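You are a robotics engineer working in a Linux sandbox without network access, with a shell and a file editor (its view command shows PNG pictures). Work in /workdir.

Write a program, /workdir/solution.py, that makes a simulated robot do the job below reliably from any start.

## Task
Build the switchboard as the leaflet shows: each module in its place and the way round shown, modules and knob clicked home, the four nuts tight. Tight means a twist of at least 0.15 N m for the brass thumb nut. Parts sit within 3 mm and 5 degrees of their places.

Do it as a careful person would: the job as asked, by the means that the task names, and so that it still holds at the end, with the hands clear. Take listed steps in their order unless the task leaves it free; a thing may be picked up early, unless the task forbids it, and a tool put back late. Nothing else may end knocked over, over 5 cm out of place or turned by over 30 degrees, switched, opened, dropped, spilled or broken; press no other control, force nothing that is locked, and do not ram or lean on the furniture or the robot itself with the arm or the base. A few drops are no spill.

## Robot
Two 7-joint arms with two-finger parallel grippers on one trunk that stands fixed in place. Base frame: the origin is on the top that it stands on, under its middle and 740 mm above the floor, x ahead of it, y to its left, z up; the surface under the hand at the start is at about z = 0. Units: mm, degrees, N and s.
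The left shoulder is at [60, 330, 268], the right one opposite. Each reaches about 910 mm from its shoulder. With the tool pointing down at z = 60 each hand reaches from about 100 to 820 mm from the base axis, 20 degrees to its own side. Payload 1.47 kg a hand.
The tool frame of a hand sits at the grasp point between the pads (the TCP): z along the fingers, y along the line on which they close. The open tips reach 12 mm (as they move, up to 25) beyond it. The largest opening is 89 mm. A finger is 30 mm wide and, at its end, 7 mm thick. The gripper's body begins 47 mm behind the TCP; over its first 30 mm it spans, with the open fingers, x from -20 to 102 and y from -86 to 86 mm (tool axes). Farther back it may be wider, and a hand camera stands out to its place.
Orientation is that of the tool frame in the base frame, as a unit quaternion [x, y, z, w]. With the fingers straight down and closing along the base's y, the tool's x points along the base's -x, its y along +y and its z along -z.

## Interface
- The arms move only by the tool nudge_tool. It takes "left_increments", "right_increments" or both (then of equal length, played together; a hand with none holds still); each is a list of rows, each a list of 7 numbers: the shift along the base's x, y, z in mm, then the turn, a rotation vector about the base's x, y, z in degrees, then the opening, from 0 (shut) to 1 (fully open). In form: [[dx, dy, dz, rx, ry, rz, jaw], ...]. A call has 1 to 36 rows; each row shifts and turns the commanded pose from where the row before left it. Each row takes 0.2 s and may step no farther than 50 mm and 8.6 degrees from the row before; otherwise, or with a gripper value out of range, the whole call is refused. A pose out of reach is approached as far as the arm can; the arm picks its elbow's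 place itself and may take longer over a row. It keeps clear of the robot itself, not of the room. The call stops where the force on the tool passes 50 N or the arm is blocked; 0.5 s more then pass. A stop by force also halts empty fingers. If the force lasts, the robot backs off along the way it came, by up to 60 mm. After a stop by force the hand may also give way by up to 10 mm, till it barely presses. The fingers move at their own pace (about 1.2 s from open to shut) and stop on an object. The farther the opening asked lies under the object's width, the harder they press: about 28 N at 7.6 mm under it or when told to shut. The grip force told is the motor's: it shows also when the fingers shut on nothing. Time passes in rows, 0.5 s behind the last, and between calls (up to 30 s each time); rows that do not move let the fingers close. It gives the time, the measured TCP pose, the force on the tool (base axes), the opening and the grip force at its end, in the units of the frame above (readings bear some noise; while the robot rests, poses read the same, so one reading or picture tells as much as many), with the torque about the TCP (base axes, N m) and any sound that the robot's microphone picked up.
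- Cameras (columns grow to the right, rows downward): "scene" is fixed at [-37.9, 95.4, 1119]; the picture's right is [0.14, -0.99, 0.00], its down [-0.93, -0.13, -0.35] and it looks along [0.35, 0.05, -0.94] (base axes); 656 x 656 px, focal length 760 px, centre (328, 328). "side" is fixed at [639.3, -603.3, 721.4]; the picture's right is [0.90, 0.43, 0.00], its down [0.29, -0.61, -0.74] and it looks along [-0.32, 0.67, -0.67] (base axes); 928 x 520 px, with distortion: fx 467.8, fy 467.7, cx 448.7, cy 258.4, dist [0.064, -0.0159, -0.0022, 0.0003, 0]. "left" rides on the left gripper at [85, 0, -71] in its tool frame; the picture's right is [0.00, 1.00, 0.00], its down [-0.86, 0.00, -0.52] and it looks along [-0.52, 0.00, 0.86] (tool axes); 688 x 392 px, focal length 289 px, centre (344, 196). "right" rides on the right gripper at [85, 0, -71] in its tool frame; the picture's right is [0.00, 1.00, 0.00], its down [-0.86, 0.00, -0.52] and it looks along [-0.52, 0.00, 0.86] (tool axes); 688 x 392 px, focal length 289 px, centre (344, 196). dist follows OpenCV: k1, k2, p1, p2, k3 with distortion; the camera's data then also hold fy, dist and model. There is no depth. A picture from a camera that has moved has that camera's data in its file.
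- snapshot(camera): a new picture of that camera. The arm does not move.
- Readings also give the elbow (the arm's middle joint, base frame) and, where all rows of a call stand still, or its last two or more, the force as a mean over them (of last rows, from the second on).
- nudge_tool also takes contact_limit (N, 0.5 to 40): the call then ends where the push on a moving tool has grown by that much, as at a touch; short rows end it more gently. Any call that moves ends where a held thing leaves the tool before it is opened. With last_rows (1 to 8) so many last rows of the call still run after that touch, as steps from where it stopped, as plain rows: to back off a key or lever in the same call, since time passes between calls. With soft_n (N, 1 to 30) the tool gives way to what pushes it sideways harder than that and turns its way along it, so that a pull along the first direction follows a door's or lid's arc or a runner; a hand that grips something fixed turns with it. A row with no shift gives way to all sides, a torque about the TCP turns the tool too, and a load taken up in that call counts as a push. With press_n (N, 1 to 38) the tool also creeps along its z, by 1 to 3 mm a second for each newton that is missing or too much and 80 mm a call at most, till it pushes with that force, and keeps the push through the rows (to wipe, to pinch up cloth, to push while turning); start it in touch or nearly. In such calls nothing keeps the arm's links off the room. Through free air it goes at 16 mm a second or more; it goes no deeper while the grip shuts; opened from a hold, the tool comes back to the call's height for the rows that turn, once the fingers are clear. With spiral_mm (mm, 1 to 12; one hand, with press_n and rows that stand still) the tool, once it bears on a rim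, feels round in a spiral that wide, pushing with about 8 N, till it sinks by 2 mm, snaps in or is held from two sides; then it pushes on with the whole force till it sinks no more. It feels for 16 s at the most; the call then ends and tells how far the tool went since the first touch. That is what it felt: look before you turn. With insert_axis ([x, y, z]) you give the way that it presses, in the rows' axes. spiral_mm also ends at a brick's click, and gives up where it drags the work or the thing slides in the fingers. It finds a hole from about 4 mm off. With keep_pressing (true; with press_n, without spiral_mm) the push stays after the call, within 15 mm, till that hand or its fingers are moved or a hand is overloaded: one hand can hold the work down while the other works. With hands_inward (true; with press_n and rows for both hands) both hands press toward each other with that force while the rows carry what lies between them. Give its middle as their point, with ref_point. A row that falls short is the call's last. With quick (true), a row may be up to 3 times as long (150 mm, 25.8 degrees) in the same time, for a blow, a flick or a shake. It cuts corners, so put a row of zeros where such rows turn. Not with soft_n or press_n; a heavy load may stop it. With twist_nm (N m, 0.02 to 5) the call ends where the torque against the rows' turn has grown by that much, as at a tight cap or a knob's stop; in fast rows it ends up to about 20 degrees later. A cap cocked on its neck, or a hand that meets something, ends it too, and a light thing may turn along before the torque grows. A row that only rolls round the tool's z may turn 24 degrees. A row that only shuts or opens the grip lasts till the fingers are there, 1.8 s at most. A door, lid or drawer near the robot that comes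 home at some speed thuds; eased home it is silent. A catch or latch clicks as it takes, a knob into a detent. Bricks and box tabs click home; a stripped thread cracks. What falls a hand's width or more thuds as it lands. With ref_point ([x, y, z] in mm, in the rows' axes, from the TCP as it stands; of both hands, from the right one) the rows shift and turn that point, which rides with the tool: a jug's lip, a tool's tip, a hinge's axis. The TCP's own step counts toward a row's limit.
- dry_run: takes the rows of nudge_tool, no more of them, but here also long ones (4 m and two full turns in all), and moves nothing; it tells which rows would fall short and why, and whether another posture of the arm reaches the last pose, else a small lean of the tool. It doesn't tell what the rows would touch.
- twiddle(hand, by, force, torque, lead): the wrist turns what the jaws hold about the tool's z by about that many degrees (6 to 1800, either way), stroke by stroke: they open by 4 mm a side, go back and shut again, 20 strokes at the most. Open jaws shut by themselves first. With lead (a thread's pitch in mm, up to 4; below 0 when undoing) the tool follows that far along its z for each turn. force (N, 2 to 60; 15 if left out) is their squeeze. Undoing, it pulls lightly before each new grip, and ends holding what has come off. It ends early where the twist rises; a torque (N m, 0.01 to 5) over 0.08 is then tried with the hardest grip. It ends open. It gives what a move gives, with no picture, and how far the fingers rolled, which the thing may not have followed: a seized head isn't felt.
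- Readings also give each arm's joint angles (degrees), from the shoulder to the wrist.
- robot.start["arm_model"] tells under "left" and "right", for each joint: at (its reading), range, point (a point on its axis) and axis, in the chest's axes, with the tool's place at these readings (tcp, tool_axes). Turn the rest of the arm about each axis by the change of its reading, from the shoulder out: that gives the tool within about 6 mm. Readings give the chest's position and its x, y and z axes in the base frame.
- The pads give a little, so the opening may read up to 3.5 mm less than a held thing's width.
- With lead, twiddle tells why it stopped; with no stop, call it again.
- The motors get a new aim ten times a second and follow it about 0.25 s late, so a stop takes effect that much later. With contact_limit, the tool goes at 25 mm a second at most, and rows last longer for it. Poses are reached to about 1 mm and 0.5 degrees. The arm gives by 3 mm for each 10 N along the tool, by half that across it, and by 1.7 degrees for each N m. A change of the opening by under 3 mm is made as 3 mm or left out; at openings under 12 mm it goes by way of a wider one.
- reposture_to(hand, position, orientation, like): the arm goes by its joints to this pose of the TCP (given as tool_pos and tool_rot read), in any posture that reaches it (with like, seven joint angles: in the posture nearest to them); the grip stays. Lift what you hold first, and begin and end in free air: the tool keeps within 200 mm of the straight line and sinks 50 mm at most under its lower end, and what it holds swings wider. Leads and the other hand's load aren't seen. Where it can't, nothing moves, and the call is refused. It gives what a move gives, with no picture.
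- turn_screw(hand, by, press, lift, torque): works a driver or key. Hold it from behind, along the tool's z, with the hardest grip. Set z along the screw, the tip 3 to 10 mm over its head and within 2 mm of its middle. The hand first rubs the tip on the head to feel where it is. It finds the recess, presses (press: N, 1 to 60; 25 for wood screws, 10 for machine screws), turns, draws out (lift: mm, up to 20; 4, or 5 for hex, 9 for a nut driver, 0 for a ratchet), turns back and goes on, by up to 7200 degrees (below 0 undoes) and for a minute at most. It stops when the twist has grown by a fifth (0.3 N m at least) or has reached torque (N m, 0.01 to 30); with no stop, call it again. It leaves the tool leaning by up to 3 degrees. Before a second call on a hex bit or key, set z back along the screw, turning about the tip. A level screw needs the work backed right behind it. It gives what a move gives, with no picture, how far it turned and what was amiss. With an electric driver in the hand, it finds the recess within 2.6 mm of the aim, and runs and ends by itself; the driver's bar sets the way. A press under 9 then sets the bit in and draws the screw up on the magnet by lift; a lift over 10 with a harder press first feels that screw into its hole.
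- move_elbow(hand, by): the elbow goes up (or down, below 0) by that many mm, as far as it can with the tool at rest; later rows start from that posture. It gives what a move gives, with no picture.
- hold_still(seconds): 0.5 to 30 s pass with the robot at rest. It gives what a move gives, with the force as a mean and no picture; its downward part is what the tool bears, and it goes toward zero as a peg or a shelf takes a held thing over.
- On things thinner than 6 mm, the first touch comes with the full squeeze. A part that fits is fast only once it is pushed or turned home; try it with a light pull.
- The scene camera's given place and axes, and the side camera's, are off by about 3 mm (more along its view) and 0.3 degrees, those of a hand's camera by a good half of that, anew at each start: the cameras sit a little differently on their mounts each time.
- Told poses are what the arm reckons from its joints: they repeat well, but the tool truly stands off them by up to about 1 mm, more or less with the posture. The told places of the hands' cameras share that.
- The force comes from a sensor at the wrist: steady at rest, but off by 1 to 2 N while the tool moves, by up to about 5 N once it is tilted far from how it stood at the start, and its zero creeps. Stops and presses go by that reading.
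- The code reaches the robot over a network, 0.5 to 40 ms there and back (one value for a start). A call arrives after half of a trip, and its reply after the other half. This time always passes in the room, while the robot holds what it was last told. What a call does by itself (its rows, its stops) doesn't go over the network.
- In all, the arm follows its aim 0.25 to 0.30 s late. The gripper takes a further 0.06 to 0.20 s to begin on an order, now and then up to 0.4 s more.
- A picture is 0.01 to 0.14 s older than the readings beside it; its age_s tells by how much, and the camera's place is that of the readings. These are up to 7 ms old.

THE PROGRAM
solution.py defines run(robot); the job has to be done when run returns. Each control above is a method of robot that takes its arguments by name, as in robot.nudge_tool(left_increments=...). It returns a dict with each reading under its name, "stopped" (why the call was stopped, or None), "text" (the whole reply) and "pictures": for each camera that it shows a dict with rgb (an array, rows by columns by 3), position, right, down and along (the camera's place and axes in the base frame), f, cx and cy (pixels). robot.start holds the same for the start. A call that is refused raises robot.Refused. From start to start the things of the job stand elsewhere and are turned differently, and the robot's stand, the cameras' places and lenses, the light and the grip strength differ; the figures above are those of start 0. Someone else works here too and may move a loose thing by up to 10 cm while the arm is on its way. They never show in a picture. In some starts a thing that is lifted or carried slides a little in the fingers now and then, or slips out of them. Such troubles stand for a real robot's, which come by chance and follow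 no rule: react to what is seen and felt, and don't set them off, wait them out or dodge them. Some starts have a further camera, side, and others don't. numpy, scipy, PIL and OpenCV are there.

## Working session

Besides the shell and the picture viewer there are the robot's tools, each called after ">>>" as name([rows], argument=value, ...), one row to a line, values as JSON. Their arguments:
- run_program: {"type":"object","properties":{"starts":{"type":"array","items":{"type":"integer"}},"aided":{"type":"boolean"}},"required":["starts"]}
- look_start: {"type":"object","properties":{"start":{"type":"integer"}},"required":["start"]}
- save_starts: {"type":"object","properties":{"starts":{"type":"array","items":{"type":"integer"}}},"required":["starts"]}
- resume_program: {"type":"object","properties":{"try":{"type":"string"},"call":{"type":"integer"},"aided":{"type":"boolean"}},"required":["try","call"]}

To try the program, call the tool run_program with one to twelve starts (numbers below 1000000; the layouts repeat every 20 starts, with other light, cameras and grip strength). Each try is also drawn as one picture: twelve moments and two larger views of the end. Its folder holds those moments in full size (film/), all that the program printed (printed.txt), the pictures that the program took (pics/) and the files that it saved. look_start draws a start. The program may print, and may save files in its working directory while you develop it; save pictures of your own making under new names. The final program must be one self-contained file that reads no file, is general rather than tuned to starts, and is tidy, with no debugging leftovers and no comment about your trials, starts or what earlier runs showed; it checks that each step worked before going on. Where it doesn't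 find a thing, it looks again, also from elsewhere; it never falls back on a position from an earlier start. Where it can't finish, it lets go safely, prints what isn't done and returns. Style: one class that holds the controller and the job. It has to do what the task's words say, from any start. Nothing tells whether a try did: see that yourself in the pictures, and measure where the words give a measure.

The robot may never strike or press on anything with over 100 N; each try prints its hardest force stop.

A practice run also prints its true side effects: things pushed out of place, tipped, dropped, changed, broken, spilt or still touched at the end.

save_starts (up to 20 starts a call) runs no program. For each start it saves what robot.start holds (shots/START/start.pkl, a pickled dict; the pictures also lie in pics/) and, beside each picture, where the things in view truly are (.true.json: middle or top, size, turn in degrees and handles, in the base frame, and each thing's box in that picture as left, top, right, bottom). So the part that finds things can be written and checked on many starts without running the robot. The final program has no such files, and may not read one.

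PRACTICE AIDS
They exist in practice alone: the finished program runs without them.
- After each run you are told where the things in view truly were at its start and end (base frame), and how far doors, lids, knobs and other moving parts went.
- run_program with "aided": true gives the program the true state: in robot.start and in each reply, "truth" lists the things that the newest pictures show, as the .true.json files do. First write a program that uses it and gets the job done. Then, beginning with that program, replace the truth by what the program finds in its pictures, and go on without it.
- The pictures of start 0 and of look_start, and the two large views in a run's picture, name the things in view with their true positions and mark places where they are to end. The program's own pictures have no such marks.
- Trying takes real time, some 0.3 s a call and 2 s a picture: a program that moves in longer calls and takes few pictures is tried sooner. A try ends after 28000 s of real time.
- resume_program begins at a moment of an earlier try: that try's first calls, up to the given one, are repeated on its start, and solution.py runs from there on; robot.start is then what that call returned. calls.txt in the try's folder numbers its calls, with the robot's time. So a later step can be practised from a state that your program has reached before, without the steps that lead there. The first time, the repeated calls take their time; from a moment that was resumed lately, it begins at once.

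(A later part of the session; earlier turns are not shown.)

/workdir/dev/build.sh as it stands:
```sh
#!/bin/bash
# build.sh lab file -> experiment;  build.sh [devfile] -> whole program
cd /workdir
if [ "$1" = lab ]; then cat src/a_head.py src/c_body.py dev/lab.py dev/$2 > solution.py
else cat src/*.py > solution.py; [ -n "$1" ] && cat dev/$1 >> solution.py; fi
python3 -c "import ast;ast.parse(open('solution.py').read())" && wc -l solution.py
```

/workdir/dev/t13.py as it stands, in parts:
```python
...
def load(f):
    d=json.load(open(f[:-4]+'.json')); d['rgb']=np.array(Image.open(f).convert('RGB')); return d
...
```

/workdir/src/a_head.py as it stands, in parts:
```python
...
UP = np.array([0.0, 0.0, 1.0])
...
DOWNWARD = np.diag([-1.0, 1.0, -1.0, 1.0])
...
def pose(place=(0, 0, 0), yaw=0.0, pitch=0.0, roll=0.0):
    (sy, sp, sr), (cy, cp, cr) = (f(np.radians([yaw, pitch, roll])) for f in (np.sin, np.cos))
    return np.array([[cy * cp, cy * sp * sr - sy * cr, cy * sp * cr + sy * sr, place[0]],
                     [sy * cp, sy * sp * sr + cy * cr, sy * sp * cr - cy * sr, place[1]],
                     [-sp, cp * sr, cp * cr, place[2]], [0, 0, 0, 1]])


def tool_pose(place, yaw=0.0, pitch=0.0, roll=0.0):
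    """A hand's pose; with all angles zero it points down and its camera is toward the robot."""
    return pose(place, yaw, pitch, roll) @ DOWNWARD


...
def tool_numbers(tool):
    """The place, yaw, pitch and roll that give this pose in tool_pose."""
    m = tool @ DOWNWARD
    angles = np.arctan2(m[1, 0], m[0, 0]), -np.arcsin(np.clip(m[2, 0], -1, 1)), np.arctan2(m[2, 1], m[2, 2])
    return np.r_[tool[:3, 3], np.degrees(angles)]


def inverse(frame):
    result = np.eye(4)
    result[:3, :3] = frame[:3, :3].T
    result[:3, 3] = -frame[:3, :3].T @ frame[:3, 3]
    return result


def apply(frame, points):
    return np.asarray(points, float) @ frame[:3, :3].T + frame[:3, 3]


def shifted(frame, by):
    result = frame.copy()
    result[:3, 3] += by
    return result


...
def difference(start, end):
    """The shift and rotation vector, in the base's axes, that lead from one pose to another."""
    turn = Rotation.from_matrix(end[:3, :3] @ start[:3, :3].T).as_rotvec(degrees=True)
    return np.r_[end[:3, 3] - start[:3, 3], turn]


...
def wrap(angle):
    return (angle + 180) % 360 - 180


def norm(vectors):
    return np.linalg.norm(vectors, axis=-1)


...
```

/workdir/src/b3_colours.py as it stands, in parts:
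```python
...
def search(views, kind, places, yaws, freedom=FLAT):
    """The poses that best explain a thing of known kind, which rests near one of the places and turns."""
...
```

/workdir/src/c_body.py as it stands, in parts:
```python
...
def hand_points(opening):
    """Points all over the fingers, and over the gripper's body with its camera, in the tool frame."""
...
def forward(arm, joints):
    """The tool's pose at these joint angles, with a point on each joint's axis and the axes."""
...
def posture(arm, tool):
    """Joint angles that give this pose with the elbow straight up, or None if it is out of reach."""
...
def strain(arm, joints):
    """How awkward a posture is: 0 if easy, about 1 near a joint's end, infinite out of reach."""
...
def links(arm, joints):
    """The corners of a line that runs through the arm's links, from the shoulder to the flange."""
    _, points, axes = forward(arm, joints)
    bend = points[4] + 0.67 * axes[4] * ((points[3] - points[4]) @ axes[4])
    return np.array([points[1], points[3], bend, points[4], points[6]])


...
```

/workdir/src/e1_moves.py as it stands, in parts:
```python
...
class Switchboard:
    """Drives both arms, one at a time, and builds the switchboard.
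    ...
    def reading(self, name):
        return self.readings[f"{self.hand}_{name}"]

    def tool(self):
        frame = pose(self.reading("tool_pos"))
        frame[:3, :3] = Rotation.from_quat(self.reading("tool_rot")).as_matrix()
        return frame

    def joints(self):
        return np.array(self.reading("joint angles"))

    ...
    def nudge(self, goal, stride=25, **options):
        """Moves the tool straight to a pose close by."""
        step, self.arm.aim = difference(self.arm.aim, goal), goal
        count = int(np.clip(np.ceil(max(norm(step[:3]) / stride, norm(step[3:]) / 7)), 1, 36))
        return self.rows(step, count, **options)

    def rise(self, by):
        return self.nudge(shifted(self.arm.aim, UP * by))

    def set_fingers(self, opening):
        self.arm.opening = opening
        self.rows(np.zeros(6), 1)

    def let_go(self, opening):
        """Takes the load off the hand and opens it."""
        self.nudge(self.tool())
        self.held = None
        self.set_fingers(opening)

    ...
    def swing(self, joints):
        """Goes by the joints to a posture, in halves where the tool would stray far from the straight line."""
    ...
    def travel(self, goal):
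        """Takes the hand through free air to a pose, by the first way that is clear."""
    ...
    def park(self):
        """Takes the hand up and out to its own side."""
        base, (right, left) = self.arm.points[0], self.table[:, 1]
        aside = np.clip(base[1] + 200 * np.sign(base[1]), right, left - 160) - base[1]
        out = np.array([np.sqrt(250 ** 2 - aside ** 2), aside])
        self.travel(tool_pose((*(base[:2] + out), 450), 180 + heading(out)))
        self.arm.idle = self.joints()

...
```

```bash
cd /workdir; cut -c1-330 runs/020_start0/log.txt | head -30; cat > dev/t16.py <<'EOF'
from sol import *
arms,data=pickle.load(open('/workdir/runs/020_start0/data.pkl','rb')); arm=arms['right']
rows=[]
for q0,q,res,qe in data:
    Q=np.linspace(q0,q,25); Ts=[forward(arm,x)[0] for x in Q]; P=np.array([T[:3,3] for T in Ts])
    stray=norm(P-np.linspace(P[0],P[-1],25)).max(); sink=min(P[0,2],P[-1,2])-P[:,2].min()
    near=min(norm((apply(T,hand_points(36)[1])-arm.points[0])[:,:2]).min() for T in Ts)
    rows.append((res!='ok',stray,sink,near,Q[:,3].max(),np.abs(qe-q).max()))
    if res!='ok': print(res,q0,q,rows[-1])
R=np.array(rows); ok=R[R[:,0]==0]
print('ok: stray',np.sort(ok[:,1])[-5:],'sink',np.sort(ok[:,2])[-8:],'near',np.sort(ok[:,3])[:8],'j4',np.sort(ok[:,4])[-5:],'dq',np.sort(ok[:,5])[-8:])
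EOF
cd dev; python3 t16.py
```

```text
idle [-52.5 -37.5  -0.4 112.4  -0.2 105.    0.6]
-100 70 0 right hand would fall short: row 6, 7, 8, 9, 10, 11, 12, 13, 14, 15, 16, 17, 18, 19, 20, 21, 22, 23, 24, 25, 26, 27, 28, 29, 30, 31, 32, 33, 34 (row 6: the arm would meet the robot's body; short by 26.0 mm and 1.0 degrees; no clear posture reaches the last pose from here)
-100 70 180 right hand would fall short: row 16, 17, 18, 19, 20, 21, 22, 23, 24, 25, 26, 27, 28, 29, 30, 31, 32, 33, 34 (row 16: the arm would meet the other arm; short by 4.0 mm and 0.0 degrees; no clear posture reaches the last pose from here)
-100 70 90 right hand would fall short: row 6, 7, 16, 17, 18, 19, 20, 21, 22, 23, 24, 25, 26, 27, 28, 29, 30, 31, 32, 33, 34 (row 6: the arm would meet the robot's body; short by 18.0 mm and 4.0 degrees; no clear posture reaches the last pose from here)
-100 150 180 right hand would fall short: row 16, 17, 18, 19, 20, 21, 22, 23, 24, 25, 26, 27, 28, 29, 30, 31, 32, 33, 34 (row 16: the arm would meet the other arm; short by 5.0 mm and 0.0 degrees; no clear posture reaches the last pose from here)
-80 70 0 right hand would fall short: row 16, 17, 18, 19, 20, 21, 22, 23, 24, 25, 26, 27, 28, 29, 30, 31, 32, 33, 34 (row 16: the arm would meet the other arm; short by 5.0 mm and 0.0 degrees; no clear posture reaches the last pose from here)
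-80 70 180 right hand would fall short: row 3, 4, 5, 6, 7, 8, 9, 10, 11, 12, 13, 14, 15, 16, 17, 18, 19, 20, 21, 22, 23, 24, 25, 26, 27, 28, 29, 30, 31, 32, 33, 34 (row 3: the arm would meet the robot's body; short by 37.0 mm and 26.0 degrees; no clear posture reaches the last pose from here)
-80 70 90 right hand would fall short: row 16, 17, 18, 19, 20, 21, 22, 23, 24, 25, 26, 27, 28, 29, 30, 31, 32, 33, 34 (row 16: the arm would meet the other arm; short by 5.0 mm and 0.0 degrees; no clear posture reaches the last pose from here)
-80 150 180 right hand would fall short: row 3, 4, 5, 6, 7, 8, 9, 10, 11, 12, 13, 14, 15, 16, 17, 18, 19, 20, 21, 22, 23, 24, 25, 26, 27, 28, 29, 30, 31, 32, 33, 34 (row 3: the arm would meet the robot's body; short by 35.0 mm and 26.0 degrees; no clear posture reaches the last pose from here)
-60 70 0 right hand would fall short: row 18, 19, 20, 21, 22, 23, 24, 25, 26, 27, 28, 29, 30, 31, 32, 33, 34 (row 18: the arm would meet the other arm; short by 7.0 mm and 0.0 degrees; no clear posture reaches the last pose from here)
-60 70 180 right hand would fall short: row 3, 4, 5, 6, 7, 8, 9, 10, 11, 12, 13, 14, 15, 16, 17, 18, 19, 20, 21, 22, 23, 24, 25, 26, 27, 28, 29, 30, 31, 32, 33, 34 (row 3: the arm would meet the robot's body; short by 15.0 mm and 14.0 degrees; no clear posture reaches the last pose from here)
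-60 70 90 right hand would fall short: row 18, 19, 20, 21, 22, 23, 24, 25, 26, 27, 28, 29, 30, 31, 32, 33, 34 (row 18: the arm would meet the other arm; short by 8.0 mm and 0.0 degrees; no clear posture reaches the last pose from here)
-60 150 180 right hand would fall short: row 3, 4, 5, 6, 7, 8, 9, 10, 11, 12, 13, 14, 15, 16, 17, 18, 19, 20, 21, 22, 23, 24, 25, 26, 27, 28, 29, 30, 31, 32, 33, 34 (row 3: the arm would meet the robot's body; short by 14.0 mm and 14.0 degrees; no clear posture reaches the last pose from here)
-40 70 0 right hand would fall short: row 19, 20, 21, 22, 23, 24, 25, 26, 27, 28, 29, 30, 31, 32, 33, 34 (row 19: the arm would meet the other arm; short by 7.0 mm and 0.0 degrees; no clear posture reaches the last pose from here)
-40 70 180 right hand would fall short: row 4, 5, 6, 7, 8, 9, 10, 11, 12, 13, 14, 15, 16, 17, 18, 19, 20, 21, 22, 23, 24, 25, 26, 27, 28, 29, 30, 31, 32, 33, 34 (row 4: the arm would meet the robot's body; short by 23.0 mm and 23.0 degrees; no clear posture reaches the last pose from here)
-40 70 90 right hand would fall short: row 17, 18, 19, 20, 21, 22, 23, 24, 25, 26, 27, 28, 29, 30, 31, 32, 33, 34 (row 17: the arm would meet the other arm; short by 4.0 mm and 0.0 degrees; no clear posture reaches the last pose from here)
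-40 150 180 right hand would fall short: row 4, 5, 6, 7, 8, 9, 10, 11, 12, 13, 14, 15, 16, 17, 18, 19, 20, 21, 22, 23, 24, 25, 26, 27, 28, 29, 30, 31, 32, 33, 34 (row 4: the arm would meet the robot's body; short by 17.0 mm and 24.0 degrees; no clear posture reaches the last pose from here)
-20 70 0 right hand would fall short: row 19, 20, 21, 22, 23, 24, 25, 26, 27, 28, 29, 30, 31, 32, 33, 34 (row 19: the arm would meet the other arm; short by 5.0 mm and 0.0 degrees; no clear posture reaches the last pose from here)
-20 70 180 right hand would fall short: row 4, 5, 6, 7, 8, 9, 10, 11, 12, 13, 14, 15, 16, 17, 18, 19, 20, 21, 22, 23, 24, 25, 26, 27, 28, 29, 30, 31, 32, 33, 34 (row 4: the arm would meet the robot's body; short by 23.0 mm and 15.0 degrees; no clear posture reaches the last pose from here)
-20 70 90 right hand would fall short: row 19, 20, 21, 22, 23, 24, 25, 26, 27, 28, 29, 30, 31, 32, 33, 34 (row 19: the arm would meet the other arm; short by 10.0 mm and 0.0 degrees; no clear posture reaches the last pose from here)
-20 150 180 right hand would fall short: row 4, 5, 6, 7, 8, 9, 10, 11, 12, 13, 14, 15, 16, 17, 18, 19, 20, 21, 22, 23, 24, 25, 26, 27, 28, 29, 30, 31, 32, 33, 34 (row 4: the arm would meet the robot's body; short by 20.0 mm and 15.0 degrees; no clear posture reaches the last pose from here)
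0 70 0 right hand would fall short: row 21, 22, 23, 24, 25, 26, 27, 28, 29, 30, 31, 32, 33, 34 (row 21: the arm would meet the other arm; short by 7.0 mm and 0.0 degrees; no clear posture reaches the last pose from here)
0 70 180 right hand would fall short: row 4, 5, 6, 7, 8, 9, 10, 11, 12, 13, 14, 15, 16, 17, 18, 19, 20, 21, 22, 23, 24, 25, 26, 27, 28, 29, 30, 31, 32, 33, 34 (row 4: joint 7 at its end (1 is at the shoulder); short by 21.0 mm and 8.0 degrees; no clear posture reaches the last pose from here)
0 70 90 right hand would fall short: row 20, 21, 22, 23, 24, 25, 26, 27, 28, 29, 30, 31, 32, 33, 34 (row 20: the arm would meet the other arm; short by 7.0 mm and 0.0 degrees; no clear posture reaches the last pose from here)
0 150 180 right hand would fall short: row 4, 5, 6, 7, 8, 9, 10, 11, 12, 13, 14, 15, 16, 17, 18, 19, 20, 21, 22, 23, 24, 25, 26, 27, 28, 29, 30, 31, 32, 33, 34 (row 4: joint 7 at its end (1 is at the shoulder); short by 19.0 mm and 8.0 degrees; no clear posture reaches the last pose from here)
it found no way there; nothing moved [ -44.7  -16.1   -2.6  138.3   -0.7   57.8 -128. ] [   1.49  -52.49    0.    178.78   85.59   38.7  -111.82] (True, np.float64(74.1414038810955), np.float64(0.7946568620526193), np.float64(113.92396199568334), np.float64(178.78224418956512), np.float64(86.2936009975244))
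it found no way there; nothing moved [-59.4 -15.9   0.5 138.2   0.6  57.6 136.6] [ -72.83  -33.96    0.    175.51   77.25   60.99 -135.54] (True, np.float64(40.240019223505556), np.float64(0.0), np.float64(158.40411966768505), np.float64(175.50513180660286), np.float64(272.144969487228))
ok: stray [156.5  157.51 159.79 167.57 171.1 ] sink [20.2  20.91 21.06 22.3  22.37 23.5  31.98 34.93] near [ 56.12  56.41  87.86  88.77 115.51 115.82 123.56 124.04] j4 [175.8  177.5  177.57 177.8  177.82] dq [ 7.9   9.8  11.34 11.7  12.5  15.95 16.26 21.3 ]
```

```bash
cd /workdir; cat > dev/t17.py <<'EOF'
from sol import *
import re
st=pickle.load(open('/workdir/runs/019_start16/state_291.pkl','rb')); arm=st['arms']['left']
def show(a,b,tag):
    q0,q=(posture(arm,tool_pose(x[:3],*x[3:])) for x in (a,b))
    Q=np.linspace(q0,q,25); Ts=[forward(arm,x)[0] for x in Q]; P=np.array([T[:3,3] for T in Ts])
    stray=norm(P-np.linspace(P[0],P[-1],25)).max(); sink=min(P[0,2],P[-1,2])-P[:,2].min()
    near=min(norm((apply(T,hand_points(36)[1])-arm.points[0])[:,:2]).min() for T in Ts)
    low=min(apply(T,np.vstack(hand_points(45)))[:,2].min() for T in Ts)
    print(tag,q0,q,f'stray {stray:.0f} sink {sink:.0f} near {near:.0f} low {low:.0f}')
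show((291.4,359,109.5,108.1,22.4,0),(339,393,109.4,-60.2,22.2,0),'ref')
show((291.4,359,109.5,108.1,22.4,0),(339,393,150,-60.2,22.2,0),'ref')
show((291.4,359,150,108.1,22.4,0),(339,393,150,-60.2,22.2,0),'ref')
show((308,361,150,108.1,22.4,0),(339,393,150,-60.2,22.2,0),'ref')
show((308,361,150,108.1,22.4,0),(314.7,376,150,-169.6,0,0),'ok')
show((333.8,403,110,-60.1,-23.6,0),(460,489.4,110.2,89.8,60,0),'ref')
show((333.8,403,110,-60.1,-23.6,0),(460,489.4,150,89.8,60,0),'ok')
EOF
cd dev; python3 t17.py; grep -c REFUSED ../runs/01[789]*/log.txt; grep -B2 -A2 REFUSED ../runs/01[78]*/log.txt | cut -c1-150 | head -40
```

```text
ref [ -25.07  -38.17    0.    171.86   28.36   52.76 -115.61] [  0.07 -16.05   0.   154.64 -23.5   55.26 135.74] stray 22 sink 6 near 163 low 74
ref [ -25.07  -38.17    0.    171.86   28.36   52.76 -115.61] [  0.92 -21.52  -0.   151.72 -21.33  63.25 132.68] stray 22 sink 0 near 163 low 80
ref [ -26.76  -44.63    0.    168.15   25.14   62.43 -111.59] [  0.92 -21.52  -0.   151.72 -21.33  63.25 132.68] stray 23 sink 7 near 163 low 114
ref [ -25.03  -39.83    0.    165.7    25.98   59.7  -111.29] [  0.92 -21.52  -0.   151.72 -21.33  63.25 132.68] stray 22 sink 9 near 179 low 112
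ok [ -25.03  -39.83    0.    165.7    25.98   59.7  -111.29] [-10.27 -38.79  -0.   163.69  -0.    55.1    0.15] stray 7 sink 4 near 179 low 116
ref [-29.21 -25.75  -0.   164.44  33.66  46.24  66.04] [ -43.25   33.17    0.    103.09   39.03   92.89 -149.83] stray 26 sink 0 near 212 low 83
ok [-29.21 -25.75  -0.   164.44  33.66  46.24  66.04] [ -43.57   29.04    0.    102.64   39.03   96.6  -147.12] stray 24 sink 0 near 212 low 83
../runs/017_start0/log.txt:0
../runs/018_start0/log.txt:2
../runs/018_start3/log.txt:0
../runs/019_start16/log.txt:6
../runs/019_start4/log.txt:0
../runs/019_start9/log.txt:19
../runs/018_start0/log.txt-  #189 265s nudge r 538.8 -191.0 30.0 -99.6 -23.9 0.2 F -0.2 0.4 -0.2 T -0.08 -0.03 0.02 w 44.9 g 27.6    
../runs/018_start0/log.txt-  #190 266s nudge r 537.9 -191.9 109.8 -99.4 -23.9 -0.0 F -0.6 0.6 -0.2 T -0.07 -0.09 0.03 w 44.9 g 27.5    
../runs/018_start0/log.txt:  #191 reposture_to REFUSED it found no way there; nothing moved
../runs/018_start0/log.txt-  #192 271s repos r 520.3 -165.7 149.8 90.7 60.2 0.6 F -0.5 0.4 -0.5 T -0.06 -0.05 0.07 w 44.9 g 27.7    
../runs/018_start0/log.txt-  #193 272s repos r 519.9 -165.9 111.1 89.8 59.8 -0.0 F 0.0 0.5 -0.1 T -0.04 -0.01 0.00 w 44.9 g 27.2    
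--
../runs/018_start0/log.txt-  #312 snapshot
../runs/018_start0/log.txt-    nut at 409.1 175.8 0.0 7.5 -0.0 0.0 q 0.60 m 0.88 from 332 no truth
../runs/018_start0/log.txt:  #313 reposture_to REFUSED it found no way there; nothing moved
../runs/018_start0/log.txt-  #314 471s repos l 209.2 530.1 450.3 -126.9 0.3 -0.1 F -0.2 0.0 -0.3 T 0.00 -0.02 -0.02 w 0.0 g 21.9    
../runs/018_start0/log.txt-  #315 474s repos r 453.9 -183.2 195.8 -179.8 31.0 0.2 F -0.5 0.2 -0.2 T -0.06 -0.11 -0.03 w 0.0 g 21.0    
```

```bash
cd /workdir; grep -H "    grip" runs/01[789]*/log.txt | sed 's#runs/##; s#/log.txt##' | grep -v "grip 0.0 0.0 -\?0.0" | cut -c1-140; grep -B6 -A3 "left the tool" runs/018*/log.txt | cut -c20-220
```

```text
017_start0:    grip 0.5 0.3 3.3 -0.0 0.4 0.1 part z 0.5 0.3 24.5 err 0.7 -0.2 -0.2 yaw 0.3 tilt 0
017_start0:    grip -0.7 0.7 0.9 -0.0 -0.4 -0.0 part z -0.7 0.7 45.3 err 0.4 -1.9 -1.2 yaw -179.6 tilt 0
017_start0:    grip 0.3 1.1 1.3 -0.1 -0.1 -0.0 part z 0.3 1.1 45.7 err 1.2 -1.1 -1.1 yaw -0.1 tilt 0
018_start0:    grip 0.9 0.4 -0.2 -0.1 0.3 0.1 part z 0.9 0.4 21.0 err 0.4 0.3 0.9 yaw 0.3 tilt 0
018_start0:    grip -0.8 1.1 1.4 -0.2 -0.2 0.0 part z -0.8 1.1 45.8 err 1.0 -1.3 -1.0 yaw 179.6 tilt 0
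018_start0:    grip -0.4 0.9 1.3 -0.0 -0.4 -0.1 part z -0.4 0.9 45.7 err 1.4 -1.1 -1.1 yaw 180.0 tilt 0
018_start0:    grip 0.2 0.6 0.1 -0.3 0.9 -0.0 part z 0.2 0.6 44.6 err 0.7 0.1 0.5 yaw 0.0 tilt 0
018_start0:    grip 1.8 0.5 -1.2 -0.3 -0.1 0.2 part z 1.8 0.5 43.2 err 0.0 1.4 1.1 yaw 0.3 tilt 0
018_start0:    grip -1.8 -0.7 0.8 0.2 0.6 -0.0 part z -19.7 -0.7 31.2 err 0.6 0.1 -0.6 yaw -0.0 tilt 0
018_start3:    grip -0.1 -0.5 0.9 -0.3 0.1 -0.1 part z -0.1 -0.5 22.2 err -0.3 0.1 -0.9 yaw 0.2 tilt 0
018_start3:    grip 1.1 -0.6 0.9 -0.1 1.2 -0.1 part z 1.1 -0.6 45.3 err -0.1 0.4 -0.5 yaw 180.0 tilt 0
018_start3:    grip -2.6 -0.2 0.9 0.0 0.8 -0.2 part z -2.6 -0.2 45.4 err -1.8 1.7 -1.1 yaw -0.1 tilt 0
018_start3:    grip -0.8 -0.2 -1.5 0.0 -0.1 0.1 part z -0.8 -0.2 43.0 err -0.5 0.0 1.3 yaw -0.0 tilt 0
019_start16:    grip 0.2 0.3 -0.4 -0.2 0.0 -0.1 part z 0.2 0.3 20.9 err 0.3 0.9 -0.3 yaw 0.4 tilt 0
019_start16:    grip -0.2 0.6 0.4 -0.0 -0.4 -0.1 part z -0.2 0.6 44.9 err 0.8 0.4 -0.5 yaw 179.7 tilt 0
019_start16:    grip -0.2 0.5 0.3 0.0 1.4 -0.1 part z -0.2 0.5 44.7 err 1.0 0.5 -1.0 yaw 180.0 tilt 0
019_start16:    grip -1.5 0.4 -0.3 0.3 0.5 0.2 part z -1.5 0.4 44.1 err 1.0 1.1 -0.2 yaw 0.1 tilt 0
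019_start16:    grip 1.1 0.5 -0.4 0.2 -0.3 -0.4 part z 1.1 0.5 44.0 err 0.8 1.2 0.4 yaw 0.2 tilt 0
019_start16:    grip 0.1 0.6 0.0 0.2 0.6 0.1 part z 0.1 0.6 44.4 err 0.4 0.2 0.4 yaw -0.5 tilt 0
019_start16:    grip -0.5 0.5 1.5 -0.2 0.7 0.0 part z -18.4 0.5 32.0 err 0.3 0.1 -1.1 yaw -0.4 tilt 1
019_start16:    grip -2.7 0.7 1.8 -0.1 0.4 0.1 part z -2.7 0.7 46.2 err -0.0 -1.0 -2.0 yaw 0.3 tilt 0
019_start16:    grip -0.2 0.6 0.3 -0.0 -0.1 -0.2 part z -24.4 0.6 12.9 err 0.4 -0.0 -0.9 yaw -0.7 tilt 83
019_start16:    grip -0.9 -0.6 0.6 -0.1 0.7 0.0 part z -18.8 -0.6 31.0 err 0.7 0.2 -2.1 yaw -0.1 tilt 1
.txt-    rocker at 429.6 -106.1 9.0 82.8 -83.7 0.0 q 0.64 m 0.84 from 208 err -0.4 -0.8 -0.3 yaw 0.8 tilt 83
.txt-    lamp at 519.4 -182.9 0.0 -89.6 -0.0 0.0 q 0.59 m 0.93 from 214 err 0.4 0.1 0.0 yaw -179.6 tilt 0
.txt-  #203 286s nudge r 519.4 -183.1 84.0 -89.7 0.1 -0.1 F -0.3 0.5 -0.2 T -0.08 -0.07 -0.01 w 58.0 g 0.0    
.txt-  #204 289s nudge r 519.3 -182.6 45.1 -89.7 0.2 0.0 F -0.4 0.4 0.0 T -0.07 -0.09 -0.01 w 58.0 g 0.0 {'contact_limit': 6}   
.txt-  #205 290s nudge r 519.5 -182.7 44.8 -89.7 0.2 -0.2 F -0.3 0.5 0.2 T -0.07 -0.08 -0.01 w 44.9 g 27.1    
.txt-  #206 292s nudge r 518.8 -182.6 125.6 -89.7 0.1 -0.1 F -0.6 0.1 -0.6 T -0.01 -0.11 -0.01 w 44.9 g 28.1    
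.txt:  #207 294s repos r 251.3 174.7 124.4 -86.1 -0.5 0.3 F -2.2 1.1 -0.1 T -0.14 -0.26 -0.01 w 12.4 g 1.6  stopped (right hand): the held thing left the tool; the commanded pose is now the measured on
.txt-SETBACK RuntimeError('the lamp slipped out of the fingers')
.txt-  #208 295s nudge r 254.4 172.4 134.9 -86.3 -0.5 0.5 F -0.6 0.6 -0.4 T -0.11 -0.10 0.00 w 0.0 g 21.3    
.txt-STEP 5 lamp after call 208 cpu 28

.txt-  #109 169s nudge r 235.9 -46.6 82.8 137.7 -0.7 0.1 F -0.3 0.1 2.4 T -0.04 -0.04 0.00 w 20.0 g 0.1    
.txt-  #110 169s nudge r 236.1 -46.5 82.7 137.7 -0.6 0.1 F -1.2 -1.2 4.9 T -0.06 -0.05 0.02 w 20.0 g 0.0    
.txt-  #111 170s nudge r 236.0 -46.3 82.5 137.7 -0.6 -0.0 F -1.1 -2.0 9.5 T -0.14 -0.05 0.02 w 20.0 g 0.2    
.txt-  #112 171s nudge r 236.5 -46.3 82.6 137.7 -0.5 0.1 F -1.8 -3.2 11.9 T -0.16 -0.06 0.04 w 20.3 g 0.8    
.txt-  #113 172s nudge r 236.6 -46.2 82.4 137.7 -0.6 0.1 F -4.0 -3.1 16.2 T -0.21 0.07 0.00 w 20.9 g 2.1    
.txt-  #114 173s nudge r 237.1 -45.0 81.1 137.7 -0.1 -0.1 F -1.7 -2.4 17.9 T -0.27 -0.03 0.01 w 20.0 g 4.4   snap 
.txt:  #115 174s nudge r 235.5 -47.0 82.3 137.7 -0.7 0.1 F -0.2 -0.1 0.1 T 0.03 0.00 0.00 w 20.0 g 0.1  stopped in row 1 (right hand): the held thing left the tool; the commanded pose is now the measur
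.txt-  #116 175s nudge r 235.5 -47.3 135.2 137.7 -0.7 0.0 F -0.2 0.0 -0.2 T 0.02 -0.02 -0.01 w 20.0 g 0.1    
.txt-STEP 3 socket after call 116 cpu 24
.txt-  move right cost 1.36 last True from 447 114 44 -31 -0 0 to 153 -72 72 138 -0 0

.txt-    nut at 445.7 269.4 0.0 -8.0 -0.0 0.0 q 0.80 m 0.77 from 238 no truth
.txt-    nut at 421.9 30.7 0.0 142.3 -0.0 0.0 q 0.78 m 0.81 from 239 no truth
.txt-  #120 183s nudge r 447.8 114.9 84.4 -31.0 0.3 0.0 F -0.2 -0.2 0.0 T 0.05 -0.02 0.00 w 58.0 g 0.1    
.txt-  #121 185s nudge r 447.1 114.3 44.6 -31.0 0.3 0.0 F -0.2 0.1 0.0 T -0.01 -0.01 0.01 w 58.0 g 0.0 {'contact_limit': 6}   
.txt-  #122 187s nudge r 447.1 114.4 44.9 -31.0 0.3 0.0 F 0.1 0.1 0.2 T 0.01 0.01 0.00 w 44.7 g 27.3    
.txt-  #123 189s nudge r 447.3 114.4 125.0 -31.0 0.3 0.0 F -0.3 0.0 -0.7 T 0.02 -0.02 -0.01 w 44.7 g 27.1    
.txt:  #124 192s repos r 281.1 51.8 164.0 -124.1 0.2 -0.7 F -1.2 0.6 -0.3 T -0.06 -0.12 0.01 w 12.8 g 1.8  stopped (right hand): the held thing left the tool; the commanded pose is now the measured one
.txt-SETBACK RuntimeError('the socket slipped out of the fingers')
.txt-  #125 192s nudge r 283.3 52.3 164.3 -124.0 0.3 -0.5 F 0.0 0.1 0.0 T -0.01 0.01 0.01 w 0.0 g 22.5    
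.txt-STEP 3 socket after call 125 cpu 25
```

```bash
cd /workdir; cat > dev/e15.py <<'EOF'


import pickle, re
def limit(robot,s,centre,ang,z,dy,r0=260):
    d=np.array([np.cos(np.radians(ang)),np.sin(np.radians(ang)),0])
    T=tool_pose(centre+d*r0+UP*z,ang+180+dy); q=posture(s.arm,T)
    if strain(s.arm,q)==np.inf: return ' -- '
    T0=s.arm.aim; turn=-s.arm.sense*(q[6]-s.joints()[6])+s.arm.sense*(q[0]-s.joints()[0])
    turn+=wrap(tool_numbers(T)[3]-tool_numbers(T0)[3]-turn)
    rows=[[*((T[:3,3]-T0[:3,3]+UP*80)/4),0,0,turn/4,.4]]*4+[[0,0,-80,0,0,0,.4]]+[[*(-d*6),0,0,0,.4]]*31
    t=robot.dry_run(**{s.hand+'_increments':[[float(v) for v in x] for x in rows]})['text']
    m=re.search(r'fall short: row ([\d, ]+) \(row (\d+): ([^;]*); short by ([\d.]+)',t)
    if not m: return 'free'
    k=int(m[2])
    if k<=5: return ' ?? '
    return f"{r0-6*(k-5)+float(m[4]):.0f}{'a' if 'other' in m[3] else 'b' if 'body' in m[3] else 'j'}"
def run(robot):
    s=Switchboard(robot); out=open('log.txt','w')
    def use(h): s.hand,s.arm=h,s.arms[h]
    for idle,work,sg in (('left','right',1),('right','left',-1)):
        use(work); s.park(); s.set_fingers(36)
        for bearing,r,z in ((50,300,650),(80,300,650),(20,300,650),(50,400,600)):
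            use(work); s.park()
            use(idle); b=s.arm.points[0]*[1,1,0]
            T=tool_pose(b+[r*np.cos(np.radians(bearing)),sg*r*np.sin(np.radians(bearing)),z],180+sg*bearing)
            try: s.swing(posture(s.arm,T))
            except Exception as e: print('no',e,file=out); continue
            s.arm.idle=s.joints(); print(idle,bearing,r,z,s.joints(),file=out)
            use(work); s.travel(tool_pose((350,sg*100,200),sg*-130))
            for dy in (0,90,-90):
                print('   dy',dy,' '.join(f'{a}:{limit(robot,s,b,sg*a,70,dy)}' for a in (-80,-60,-40,-20,0,20)),file=out,flush=True)
        s.travel(tool_pose((350,-sg*100,200),180))
        for dy in (0,90,-90,170):
            print('mast',work,'dy',dy,' '.join(f'{a}:{limit(robot,s,np.zeros(3),a,70,dy)}' for a in (-45,-30,-15,0,15,30,45)),file=out,flush=True)
        for dy in (0,90,-90,170):
            print('own',work,'dy',dy,' '.join(f'{a}:{limit(robot,s,s.arm.points[0]*[1,1,0],sg*a,70,dy,290)}' for a in (60,30,0)),file=out,flush=True)
    tr=robot.start['truth']; tr=tr['things'] if isinstance(tr,dict) else tr
    t=[t for t in tr if 'wooden' in t['name']][0]; B=pose((*t['centre'][:2],0),t['yaw'])
    use('left'); s.park(); use('right'); s.park()
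    T=B@tool_pose((0,-77,28+24.8),180)
    s.travel(shifted(T,UP*80)); s.nudge(T,stride=6,contact_limit=8); s.set_fingers(0)
    def tell(): print(np.round(tool_numbers(s.tool()),1),s.reading('contact_force'),s.reading('ft_torque'),s.reading('width'),s.readings['stopped'],file=out,flush=True)
    tell()
    for i in range(4):
        B2=pose(B[:3,3]+[18*(i+1),0,0],t['yaw']+9*(i+1)); s.nudge(B2@inverse(B)@T,stride=5); tell()
    print('goal',tool_numbers(B2@DOWNWARD),file=out)
    s.let_go(36); s.rise(100); tell()
EOF
dev/build.sh e15.py
```

```text
1597 solution.py
```

>>> run_program(starts=[9], aided=true)

```text
start 9: the program ran to its end; ended at 55 s after 102 calls; force stops 0; side effects: none; picture: runs/021_start9/film.png
truly, at the start (base frame, mm): wooden back box middle [230.0, 12.0, 33.0], turned 56.0 degrees; module grid middle [274.0, 348.0, 17.0], turned -93.0 degrees; cover plate middle [278.0, -289.0, 17.0], turned -90.0 degrees; rocker switch module middle [471.0, -199.0, 11.0], turned 15.0 degrees; five-pin socket module middle [492.0, 97.0, 14.0], turned 85.0 degrees; trip breaker module middle [557.0, 395.0, 11.0], turned -20.0 degrees; rocker switch module middle [496.0, 288.0, 11.0], turned 172.0 degrees; five-pin socket module middle [450.0, 534.0, 14.0], turned 8.0 degrees; rocker switch module middle [516.0, 199.0, 11.0], turned -51.0 degrees; rocker switch module middle [536.0, -224.0, 11.0], turned -48.0 degrees; fan regulator module middle [428.0, -127.0, 19.0], turned -46.0 degrees; pilot lamp module middle [478.0, 13.0, 11.0], turned 75.0 degrees; rocker switch module middle [509.0, -401.0, 11.0], turned 145.0 degrees; charging socket module middle [494.0, -496.0, 14.0], turned 74.0 degrees; rocker switch module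 middle [311.0, -504.0, 11.0], turned -172.0 degrees; regulator knob middle [407.0, 308.0, 8.0], turned -89.0 degrees
truly, at the end (base frame, mm): wooden back box middle [303.0, 9.0, 33.0], turned 92.0 degrees; module grid middle [274.0, 348.0, 17.0], turned -93.0 degrees; cover plate middle [278.0, -289.0, 17.0], turned -90.0 degrees; rocker switch module middle [471.0, -199.0, 11.0], turned 15.0 degrees; five-pin socket module middle [492.0, 97.0, 14.0], turned 85.0 degrees; trip breaker module middle [557.0, 395.0, 11.0], turned -20.0 degrees; rocker switch module middle [496.0, 288.0, 11.0], turned 172.0 degrees; five-pin socket module middle [450.0, 534.0, 14.0], turned 8.0 degrees; rocker switch module middle [516.0, 199.0, 11.0], turned -51.0 degrees; rocker switch module middle [536.0, -224.0, 11.0], turned -48.0 degrees; fan regulator module middle [428.0, -127.0, 19.0], turned -46.0 degrees; pilot lamp module middle [478.0, 13.0, 11.0], turned 75.0 degrees; rocker switch module middle [509.0, -401.0, 11.0], turned 145.0 degrees; charging socket module middle [494.0, -496.0, 14.0], turned 74.0 degrees; rocker switch module middle [311.0, -504.0, 11.0], turned -172.0 degrees; regulator knob middle [407.0, 308.0, 8.0], turned -89.0 degrees
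```

```bash
cd /workdir; cat runs/021_start9/log.txt
```

```text
no unsupported operand type(s) for -: 'NoneType' and 'float'
no unsupported operand type(s) for -: 'NoneType' and 'float'
no unsupported operand type(s) for -: 'NoneType' and 'float'
no unsupported operand type(s) for -: 'NoneType' and 'float'
mast right dy 0 -45: ??  -30:free -15:free 0:free 15:free 30:free 45: -- 
mast right dy 90 -45: ??  -30:98b -15:97b 0:97b 15:97b 30:97b 45: -- 
mast right dy -90 -45: ??  -30:98b -15:97b 0:97b 15:97b 30:98b 45: -- 
mast right dy 170 -45: ??  -30:109b -15:111b 0:112b 15:115b 30:116b 45: -- 
own right dy 0 60:160j 30:159j 0:159j
own right dy 90 60:160j 30:160j 0:159j
own right dy -90 60:160j 30:160j 0:160j
own right dy 170 60:197b 30:197b 0:196b
no unsupported operand type(s) for -: 'NoneType' and 'float'
no unsupported operand type(s) for -: 'NoneType' and 'float'
no unsupported operand type(s) for -: 'NoneType' and 'float'
no unsupported operand type(s) for -: 'NoneType' and 'float'
mast left dy 0 -45: --  -30:free -15:free 0:free 15:free 30:free 45:free
mast left dy 90 -45: --  -30:84b -15:84b 0:83b 15:84b 30:84b 45: ?? 
mast left dy -90 -45: --  -30:84b -15:84b 0:83b 15:84b 30:84b 45:82b
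mast left dy 170 -45: --  -30:109b -15:110b 0:112b 15:115b 30:116b 45: ?? 
own left dy 0 60:159j 30:159j 0:159j
own left dy 90 60:159j 30:159j 0:159j
own left dy -90 60:159j 30:159j 0:159j
own left dy 170 60:180b 30:183b 0:182b
[ 2.939e+02 -3.090e+01  5.300e+01 -1.239e+02 -2.000e-01  0.000e+00] [-1.8, 1.7, 0.3] [0.0, -0.02, -0.1] 16.0 None
[ 3.188e+02 -2.050e+01  5.250e+01 -1.149e+02 -2.000e-01  0.000e+00] [-0.5, -1.6, 0.3] [0.17, -0.2, 0.15] 16.0 None
[ 3.399e+02 -8.900e+00  5.250e+01 -1.063e+02  1.000e-01 -1.000e-01] [-2.2, 0.5, 0.2] [-0.04, -0.02, -0.2] 16.0 None
[ 3.608e+02  3.400e+00  5.260e+01 -9.720e+01  1.000e-01 -3.000e-01] [-1.8, -0.3, 0.0] [0.04, 0.09, -0.04] 16.0 None
[ 3.795e+02  1.460e+01  5.300e+01 -8.820e+01 -1.000e-01 -2.000e-01] [-2.7, -0.1, 0.2] [-0.02, 0.05, -0.17] 16.0 None
goal [302.  12.   0.  92.  -0.   0.]
[ 3.798e+02  1.440e+01  1.530e+02 -8.820e+01 -2.000e-01 -2.000e-01] [-0.6, 0.1, 0.4] [-0.01, -0.09, 0.0] 35.6 None
```

```bash
cd /workdir
cat > dev/t18.py <<'EOF'
from sol import *
st=pickle.load(open('/workdir/runs/019_start16/state_291.pkl','rb')); arm=st['arms']['left']
def solve(tool,q,k,val):
    q=q.copy()
    for _ in range(60):
        now,points,axes=forward(arm,q)
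        e=np.r_[difference(now,tool)*np.repeat([1/300,np.pi/180],3),np.radians(val-q[k])]
        if np.abs(e).max()<1e-3: return q
        J=np.vstack([np.cross(axes,now[:3,3]-points).T/300,axes.T,np.eye(7)[k]])
        st=np.degrees(np.linalg.solve(J.T@J+1e-4*np.eye(7),J.T@e)); q+=st*min(1,10/np.abs(st).max())
for r,z in ((165,39),(180,39),(210,35),(165,62),(180,62),(180,125),(200,62),(250,62)):
    T=tool_pose((60+r,330,z),180); q=posture(arm,T); print('r,z',r,z)
    for j5 in range(0,170,15):
        q=solve(T,q,4,j5)
        if q is None: break
        if j5%30==0 or j5 in(45,75): print('   ',q.round(),'elbow',(links(arm,q)[1]-[60,330,0]).round(),'wrist',(links(arm,q)[3]-[60,330,0]).round())
EOF
cd dev; python3 t18.py
```

```text
r,z 165 39
    [ -0. -51.   0. 190.  -0.  41.  -0.] elbow [-194.   -0.  493.] wrist [ 89.  -0. 286.]
    [ -9. -52.  26. 189.  30.  44. -15.] elbow [-195.  -55.  486.] wrist [ 91. -19. 286.]
    [-16. -54.  41. 188.  45.  49. -23.] elbow [-196.  -92.  472.] wrist [ 95. -30. 286.]
    [-25. -61.  57. 186.  60.  58. -31.] elbow [-201. -144.  434.] wrist [100. -40. 286.]
    [-35. -79.  74. 184.  75.  78. -39.] elbow [-203. -206.  337.] wrist [106. -48. 286.]
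    [ -40. -112.   91.  183.   90.  112.  -44.] elbow [-173. -215.  155.] wrist [110. -52. 286.]
    [ -21. -149.  129.  186.  120.  153.  -31.] elbow [-98. -82.  -1.] wrist [100. -40. 286.]
    [  -5. -152.  159.  189.  150.  160.  -15.] elbow [-91. -27. -14.] wrist [ 91. -19. 286.]
r,z 180 39
    [ -0. -42.   0. 187.  -0.  35.  -0.] elbow [-157.   -0.  521.] wrist [104.  -0. 286.]
    [-12. -43.  27. 186.  30.  38. -16.] elbow [-158.  -58.  514.] wrist [107. -21. 286.]
    [-21. -46.  42. 184.  45.  43. -25.] elbow [-160.  -98.  499.] wrist [111. -32. 286.]
    [-31. -54.  58. 183.  60.  53. -34.] elbow [-166. -154.  461.] wrist [117. -43. 286.]
    [-42. -74.  75. 181.  75.  74. -43.] elbow [-172. -224.  362.] wrist [124. -52. 286.]
    [ -48. -111.   90.  180.   90.  111.  -47.] elbow [-146. -237.  163.] wrist [128. -56. 286.]
    [ -29. -153.  125.  183.  120.  155.  -34.] elbow [-71. -89.  -7.] wrist [117. -43. 286.]
    [  -8. -158.  157.  186.  150.  163.  -16.] elbow [-63. -30. -22.] wrist [107. -21. 286.]
r,z 210 35
    [ -0. -28.   0. 181.  -0.  27.  -0.] elbow [-91.  -0. 551.] wrist [134.  -0. 282.]
    [-18. -30.  30. 180.  30.  30. -18.] elbow [-92. -59. 545.] wrist [138. -24. 282.]
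    [-30. -34.  47. 178.  45.  35. -28.] elbow [-95. -99. 532.] wrist [143. -36. 282.]
    [-42. -43.  63. 176.  60.  45. -38.] elbow [-103. -157.  499.] wrist [150. -47. 282.]
    [-53. -64.  78. 174.  75.  65. -47.] elbow [-116. -237.  406.] wrist [158. -55. 282.]
    [ -58. -104.   88.  173.   90.  104.  -51.] elbow [-107. -269.  199.] wrist [162. -59. 282.]
    [ -45. -155.  114.  176.  120.  153.  -38.] elbow [ -42. -109.   -6.] wrist [150. -47. 282.]
    [ -19. -163.  150.  180.  150.  163.  -18.] elbow [-31. -39. -26.] wrist [138. -24. 282.]
r,z 165 62
    [ -0. -60.   0. 188.  -0.  52.  -0.] elbow [-229.   -0.  458.] wrist [ 89.  -0. 309.]
    [-12. -62.  28. 187.  30.  56. -16.] elbow [-227.  -74.  445.] wrist [ 92. -21. 309.]
    [-21. -67.  43. 186.  45.  62. -25.] elbow [-224. -123.  420.] wrist [ 96. -33. 309.]
    [-31. -77.  59. 184.  60.  75. -35.] elbow [-215. -185.  359.] wrist [103. -44. 309.]
    [ -43. -103.   75.  182.   75.  102.  -45.] elbow [-174. -235.  216.] wrist [111. -54. 309.]
    [ -51. -146.   90.  180.   90.  146.  -51.] elbow [ -62. -159.   24.] wrist [117. -59. 309.]
    [ -11. -172.  144.  184.  120.  174.  -35.] elbow [  5. -30. -28.] wrist [103. -44. 309.]
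    [   5. -170.  171.  187.  150.  177.  -16.] elbow [ -1.  -8. -30.] wrist [ 92. -21. 309.]
r,z 180 62
    [ -0. -51.   0. 185.  -0.  46.  -0.] elbow [-195.   -0.  492.] wrist [104.  -0. 309.]
    [-15. -53.  28. 184.  30.  50. -17.] elbow [-195.  -77.  480.] wrist [107. -23. 309.]
    [-24. -58.  44. 183.  45.  56. -27.] elbow [-193. -128.  455.] wrist [112. -34. 309.]
    [-36. -70.  60. 181.  60.  69. -37.] elbow [-188. -193.  395.] wrist [119. -46. 309.]
    [-48. -96.  75. 179.  75.  97. -47.] elbow [-156. -253.  250.] wrist [128. -56. 309.]
    [ -57. -142.   87.  177.   90.  142.  -53.] elbow [ -56. -184.   40.] wrist [134. -61. 309.]
    [ -30. -173.  127.  181.  120.  173.  -37.] elbow [ 16. -39. -27.] wrist [119. -46. 309.]
    [  -0. -173.  167.  184.  150.  177.  -17.] elbow [ 13. -12. -29.] wrist [107. -23. 309.]
r,z 180 125
    [ -0. -64.  -0. 178.  -0.  65.  -0.] elbow [-240.   -0.  444.] wrist [104.  -0. 372.]
    [-25. -70.  31. 177.  30.  72. -24.] elbow [-222. -136.  412.] wrist [110. -31. 372.]
    [-41. -81.  45. 175.  45.  84. -38.] elbow [-187. -215.  352.] wrist [120. -47. 372.]
    [ -65. -108.   57.  171.   60.  113.  -57.] elbow [ -82. -279.  202.] wrist [139. -64. 372.]
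r,z 200 62
    [ -0. -42.   0. 182.  -0.  40.  -0.] elbow [-155.   -0.  522.] wrist [124.  -0. 309.]
    [-18. -44.  30. 181.  30.  44. -19.] elbow [-155.  -79.  510.] wrist [128. -24. 309.]
    [-29. -50.  46. 179.  45.  50. -28.] elbow [-155. -130.  486.] wrist [133. -36. 309.]
    [-42. -62.  61. 177.  60.  63. -39.] elbow [-153. -198.  429.] wrist [141. -48. 309.]
    [-54. -89.  75. 175.  75.  90. -49.] elbow [-131. -267.  286.] wrist [150. -57. 309.]
    [ -64. -135.   83.  174.   90.  136.  -54.] elbow [ -47. -212.   64.] wrist [156. -62. 309.]
    [ -58. -172.  101.  177.  120.  171.  -39.] elbow [ 28. -52. -24.] wrist [141. -48. 309.]
    [ -15. -175.  154.  181.  150.  176.  -19.] elbow [ 29. -17. -28.] wrist [128. -24. 309.]
r,z 250 62
    [ -0. -25.  -0. 172.  -0.  33.  -0.] elbow [-75.  -0. 556.] wrist [174.  -0. 309.]
    [-30. -29.  38. 171.  30.  37. -20.] elbow [-76. -81. 544.] wrist [179. -27. 309.]
    [-44. -36.  55. 170.  45.  43. -31.] elbow [ -77. -133.  523.] wrist [185. -39. 309.]
    [-56. -50.  69. 167.  60.  56. -42.] elbow [ -78. -204.  471.] wrist [193. -51. 309.]
    [-66. -78.  78. 165.  75.  81. -52.] elbow [ -68. -281.  341.] wrist [203. -60. 309.]
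    [ -75. -122.   80.  164.   90.  123.  -56.] elbow [ -16. -259.  122.] wrist [208. -63. 309.]
    [ -94. -166.   69.  167.  120.  165.  -42.] elbow [ 55. -84. -12.] wrist [193. -51. 309.]
    [-113. -176.   58.  171.  150.  172.  -20.] elbow [ 61. -29. -22.] wrist [179. -27. 309.]
```

```bash
cd /workdir; cat > dev/e16.py <<'EOF'


def run(robot):
    s=Switchboard(robot); out=open('log.txt','w'); np.set_printoptions(suppress=True,precision=1,linewidth=200)
    print(s.arm.limits.T,file=out)
    def use(h): s.hand,s.arm=h,s.arms[h]
    use('left'); s.park(); use('right'); s.set_fingers(36)
    b=s.arm.points[0]*[1,1,0]; d=np.array([.5,-.866,0])
    def tell(): print('r %.0f'%norm((s.tool()[:3,3]-b)[:2]),tool_numbers(s.tool()),s.joints(),s.reading('elbow'),s.readings['stopped'],s.readings['text'][:0],file=out,flush=True)
    for z in (70,40):
        s.travel(tool_pose(b+d*260+UP*150,120)); s.nudge(tool_pose(b+d*260+UP*z,120)); tell()
        for r in range(230,140,-15): s.nudge(tool_pose(b+d*r+UP*z,120)); tell()
        s.nudge(tool_pose(b+d*260+UP*z,120)); tell(); s.rise(80)
EOF
dev/build.sh e16.py
```

```text
1563 solution.py
```

>>> run_program(starts=[0], aided=true)

```text
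start 0: the program ran to its end; ended at 30 s after 23 calls; force stops 0; side effects: none; picture: runs/022_start0/film.png
truly, at the start (base frame, mm): wooden back box middle [269.0, 241.0, 33.0], turned -86.0 degrees; module grid middle [284.0, 526.0, 17.0], turned -95.0 degrees; cover plate middle [245.0, -85.0, 17.0], turned -109.0 degrees; rocker switch module middle [437.0, 503.0, 11.0], turned 84.0 degrees; five-pin socket module middle [426.0, 401.0, 14.0], turned 101.0 degrees; trip breaker module middle [431.0, 566.0, 11.0], turned -67.0 degrees; rocker switch module middle [499.0, 390.0, 11.0], turned 60.0 degrees; five-pin socket module middle [511.0, 509.0, 14.0], turned -101.0 degrees; rocker switch module middle [428.0, 643.0, 11.0], turned -146.0 degrees; rocker switch module middle [461.0, 284.0, 11.0], turned -127.0 degrees; fan regulator module middle [590.0, -103.0, 19.0], turned -49.0 degrees; pilot lamp module middle [536.0, -204.0, 11.0], turned -99.0 degrees; rocker switch module middle [428.0, -121.0, 11.0], turned 82.0 degrees; charging socket module middle [419.0, -215.0, 14.0], turned 113.0 degrees; rocker switch module middle [536.0, -289.0, 11.0], turned -98.0 degrees; regulator knob middle [449.0, -4.0, 8.0], turned -150.0 degrees
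truly, at the end (base frame, mm): wooden back box middle [269.0, 241.0, 33.0], turned -86.0 degrees; module grid middle [284.0, 526.0, 17.0], turned -95.0 degrees; cover plate middle [245.0, -85.0, 17.0], turned -109.0 degrees; rocker switch module middle [437.0, 503.0, 11.0], turned 84.0 degrees; five-pin socket module middle [426.0, 401.0, 14.0], turned 101.0 degrees; trip breaker module middle [431.0, 566.0, 11.0], turned -67.0 degrees; rocker switch module middle [499.0, 390.0, 11.0], turned 60.0 degrees; five-pin socket module middle [511.0, 509.0, 14.0], turned -101.0 degrees; rocker switch module middle [428.0, 643.0, 11.0], turned -146.0 degrees; rocker switch module middle [461.0, 284.0, 11.0], turned -127.0 degrees; fan regulator module middle [590.0, -103.0, 19.0], turned -49.0 degrees; pilot lamp module middle [536.0, -204.0, 11.0], turned -99.0 degrees; rocker switch module middle [428.0, -121.0, 11.0], turned 82.0 degrees; charging socket module middle [419.0, -215.0, 14.0], turned 113.0 degrees; rocker switch module middle [536.0, -289.0, 11.0], turned -98.0 degrees; regulator knob middle [449.0, -4.0, 8.0], turned -150.0 degrees
```

```bash
cd /workdir; cat runs/022_start0/log.txt
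```

```text
[[-175. -116. -175.   -3. -175.  -95. -175.]
 [ 175.  118.  175.  181.  175.  178.  175.]]
r 260 [ 190.3 -555.    69.7  120.    -0.1   -0.1] [-58.5 -24.2  -1.9 170.1  -1.1  34.1   0.7] [21.1, -269.1, 557.1] None 
r 231 [ 175.1 -529.8   69.7  120.     0.2   -0.1] [-58.8 -32.9  -1.9 175.7  -1.5  37.    0.9] [-1.1, -232.9, 543.0] None 
r 215 [ 167.6 -515.9   69.8  120.     0.2   -0.1] [-58.8 -38.3  -1.8 178.6  -1.6  39.5   1. ] [-13.9, -210.9, 529.9] None 
r 200 [ 159.8 -502.8   69.3  120.     0.2   -0.1] [-59.  -44.3  -1.9 181.4  -1.8  42.6   1. ] [-26.9, -188.1, 515.2] None 
r 185 [ 152.2 -490.3   70.2  119.9    0.1   -0.2] [-31.6 -60.8 -46.8 181.2 -47.2  59.8  29.4] [-163.0, -238.0, 442.0] None 
r 170 [ 145.4 -477.    69.9  120.     0.2   -0.1] [-19.1 -88.9 -66.3 181.2 -66.3  88.2  42.1] [-232.0, -280.0, 295.0] None 
r 160 [ 140.4 -468.    71.   119.7   -0.2   -0.3] [ -12.8 -115.3  -75.5  181.   -74.6  114.9   48.6] [-214.9, -319.1, 155.0] None 
r 265 [ 192.7 -559.2   70.2  119.9   -0.5   -0.1] [ 13.8 -94.5 -78.1 161.  -79.7  98.3  55.3] [-212.0, -450.0, 256.0] None 
r 264 [ 192.3 -558.7   40.4  119.9   -0.4   -0.2] [ 12.4 -94.8 -85.4 162.2 -86.7  96.1  54.7] [-214.0, -444.0, 248.1] None 
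r 235 [ 177.3 -533.5   40.6  119.9   -0.2   -0.1] [  5.1 -95.6 -85.1 168.1 -86.1  96.5  53.3] [-226.2, -408.1, 244.1] None 
r 220 [ 169.8 -520.3   40.5  119.9   -0.2   -0.1] [  0.9 -95.7 -84.9 171.1 -85.6  96.4  52.1] [-230.9, -386.9, 244.0] None 
r 205 [ 162.8 -507.    40.6  119.7   -0.2   -0.1] [ -3.6 -96.3 -84.7 174.2 -85.1  96.8  50.7] [-234.1, -364.0, 241.1] None 
r 190 [ 155.3 -494.5   40.6  119.9   -0.2   -0.1] [ -8.9 -96.7 -84.5 177.3 -84.5  97.   48.6] [-236.0, -337.0, 239.0] None 
r 175 [ 147.6 -481.    40.4  119.7   -0.3   -0.2] [-15.2 -98.  -84.4 180.7 -84.   98.   45.7] [-234.1, -304.0, 231.8] None 
r 172 [ 146.  -478.7   40.7  119.7   -0.2   -0.1] [ -15.8 -114.7  -91.   181.2  -90.1  114.8   45.8] [-209.9, -307.9, 145.0] None 
r 277 [ 198.7 -569.8   40.5  119.9   -0.5   -0.1] [ 15.1 -93.3 -85.4 159.7 -86.5  94.9  55. ] [-209.1, -457.0, 255.0] None 
```

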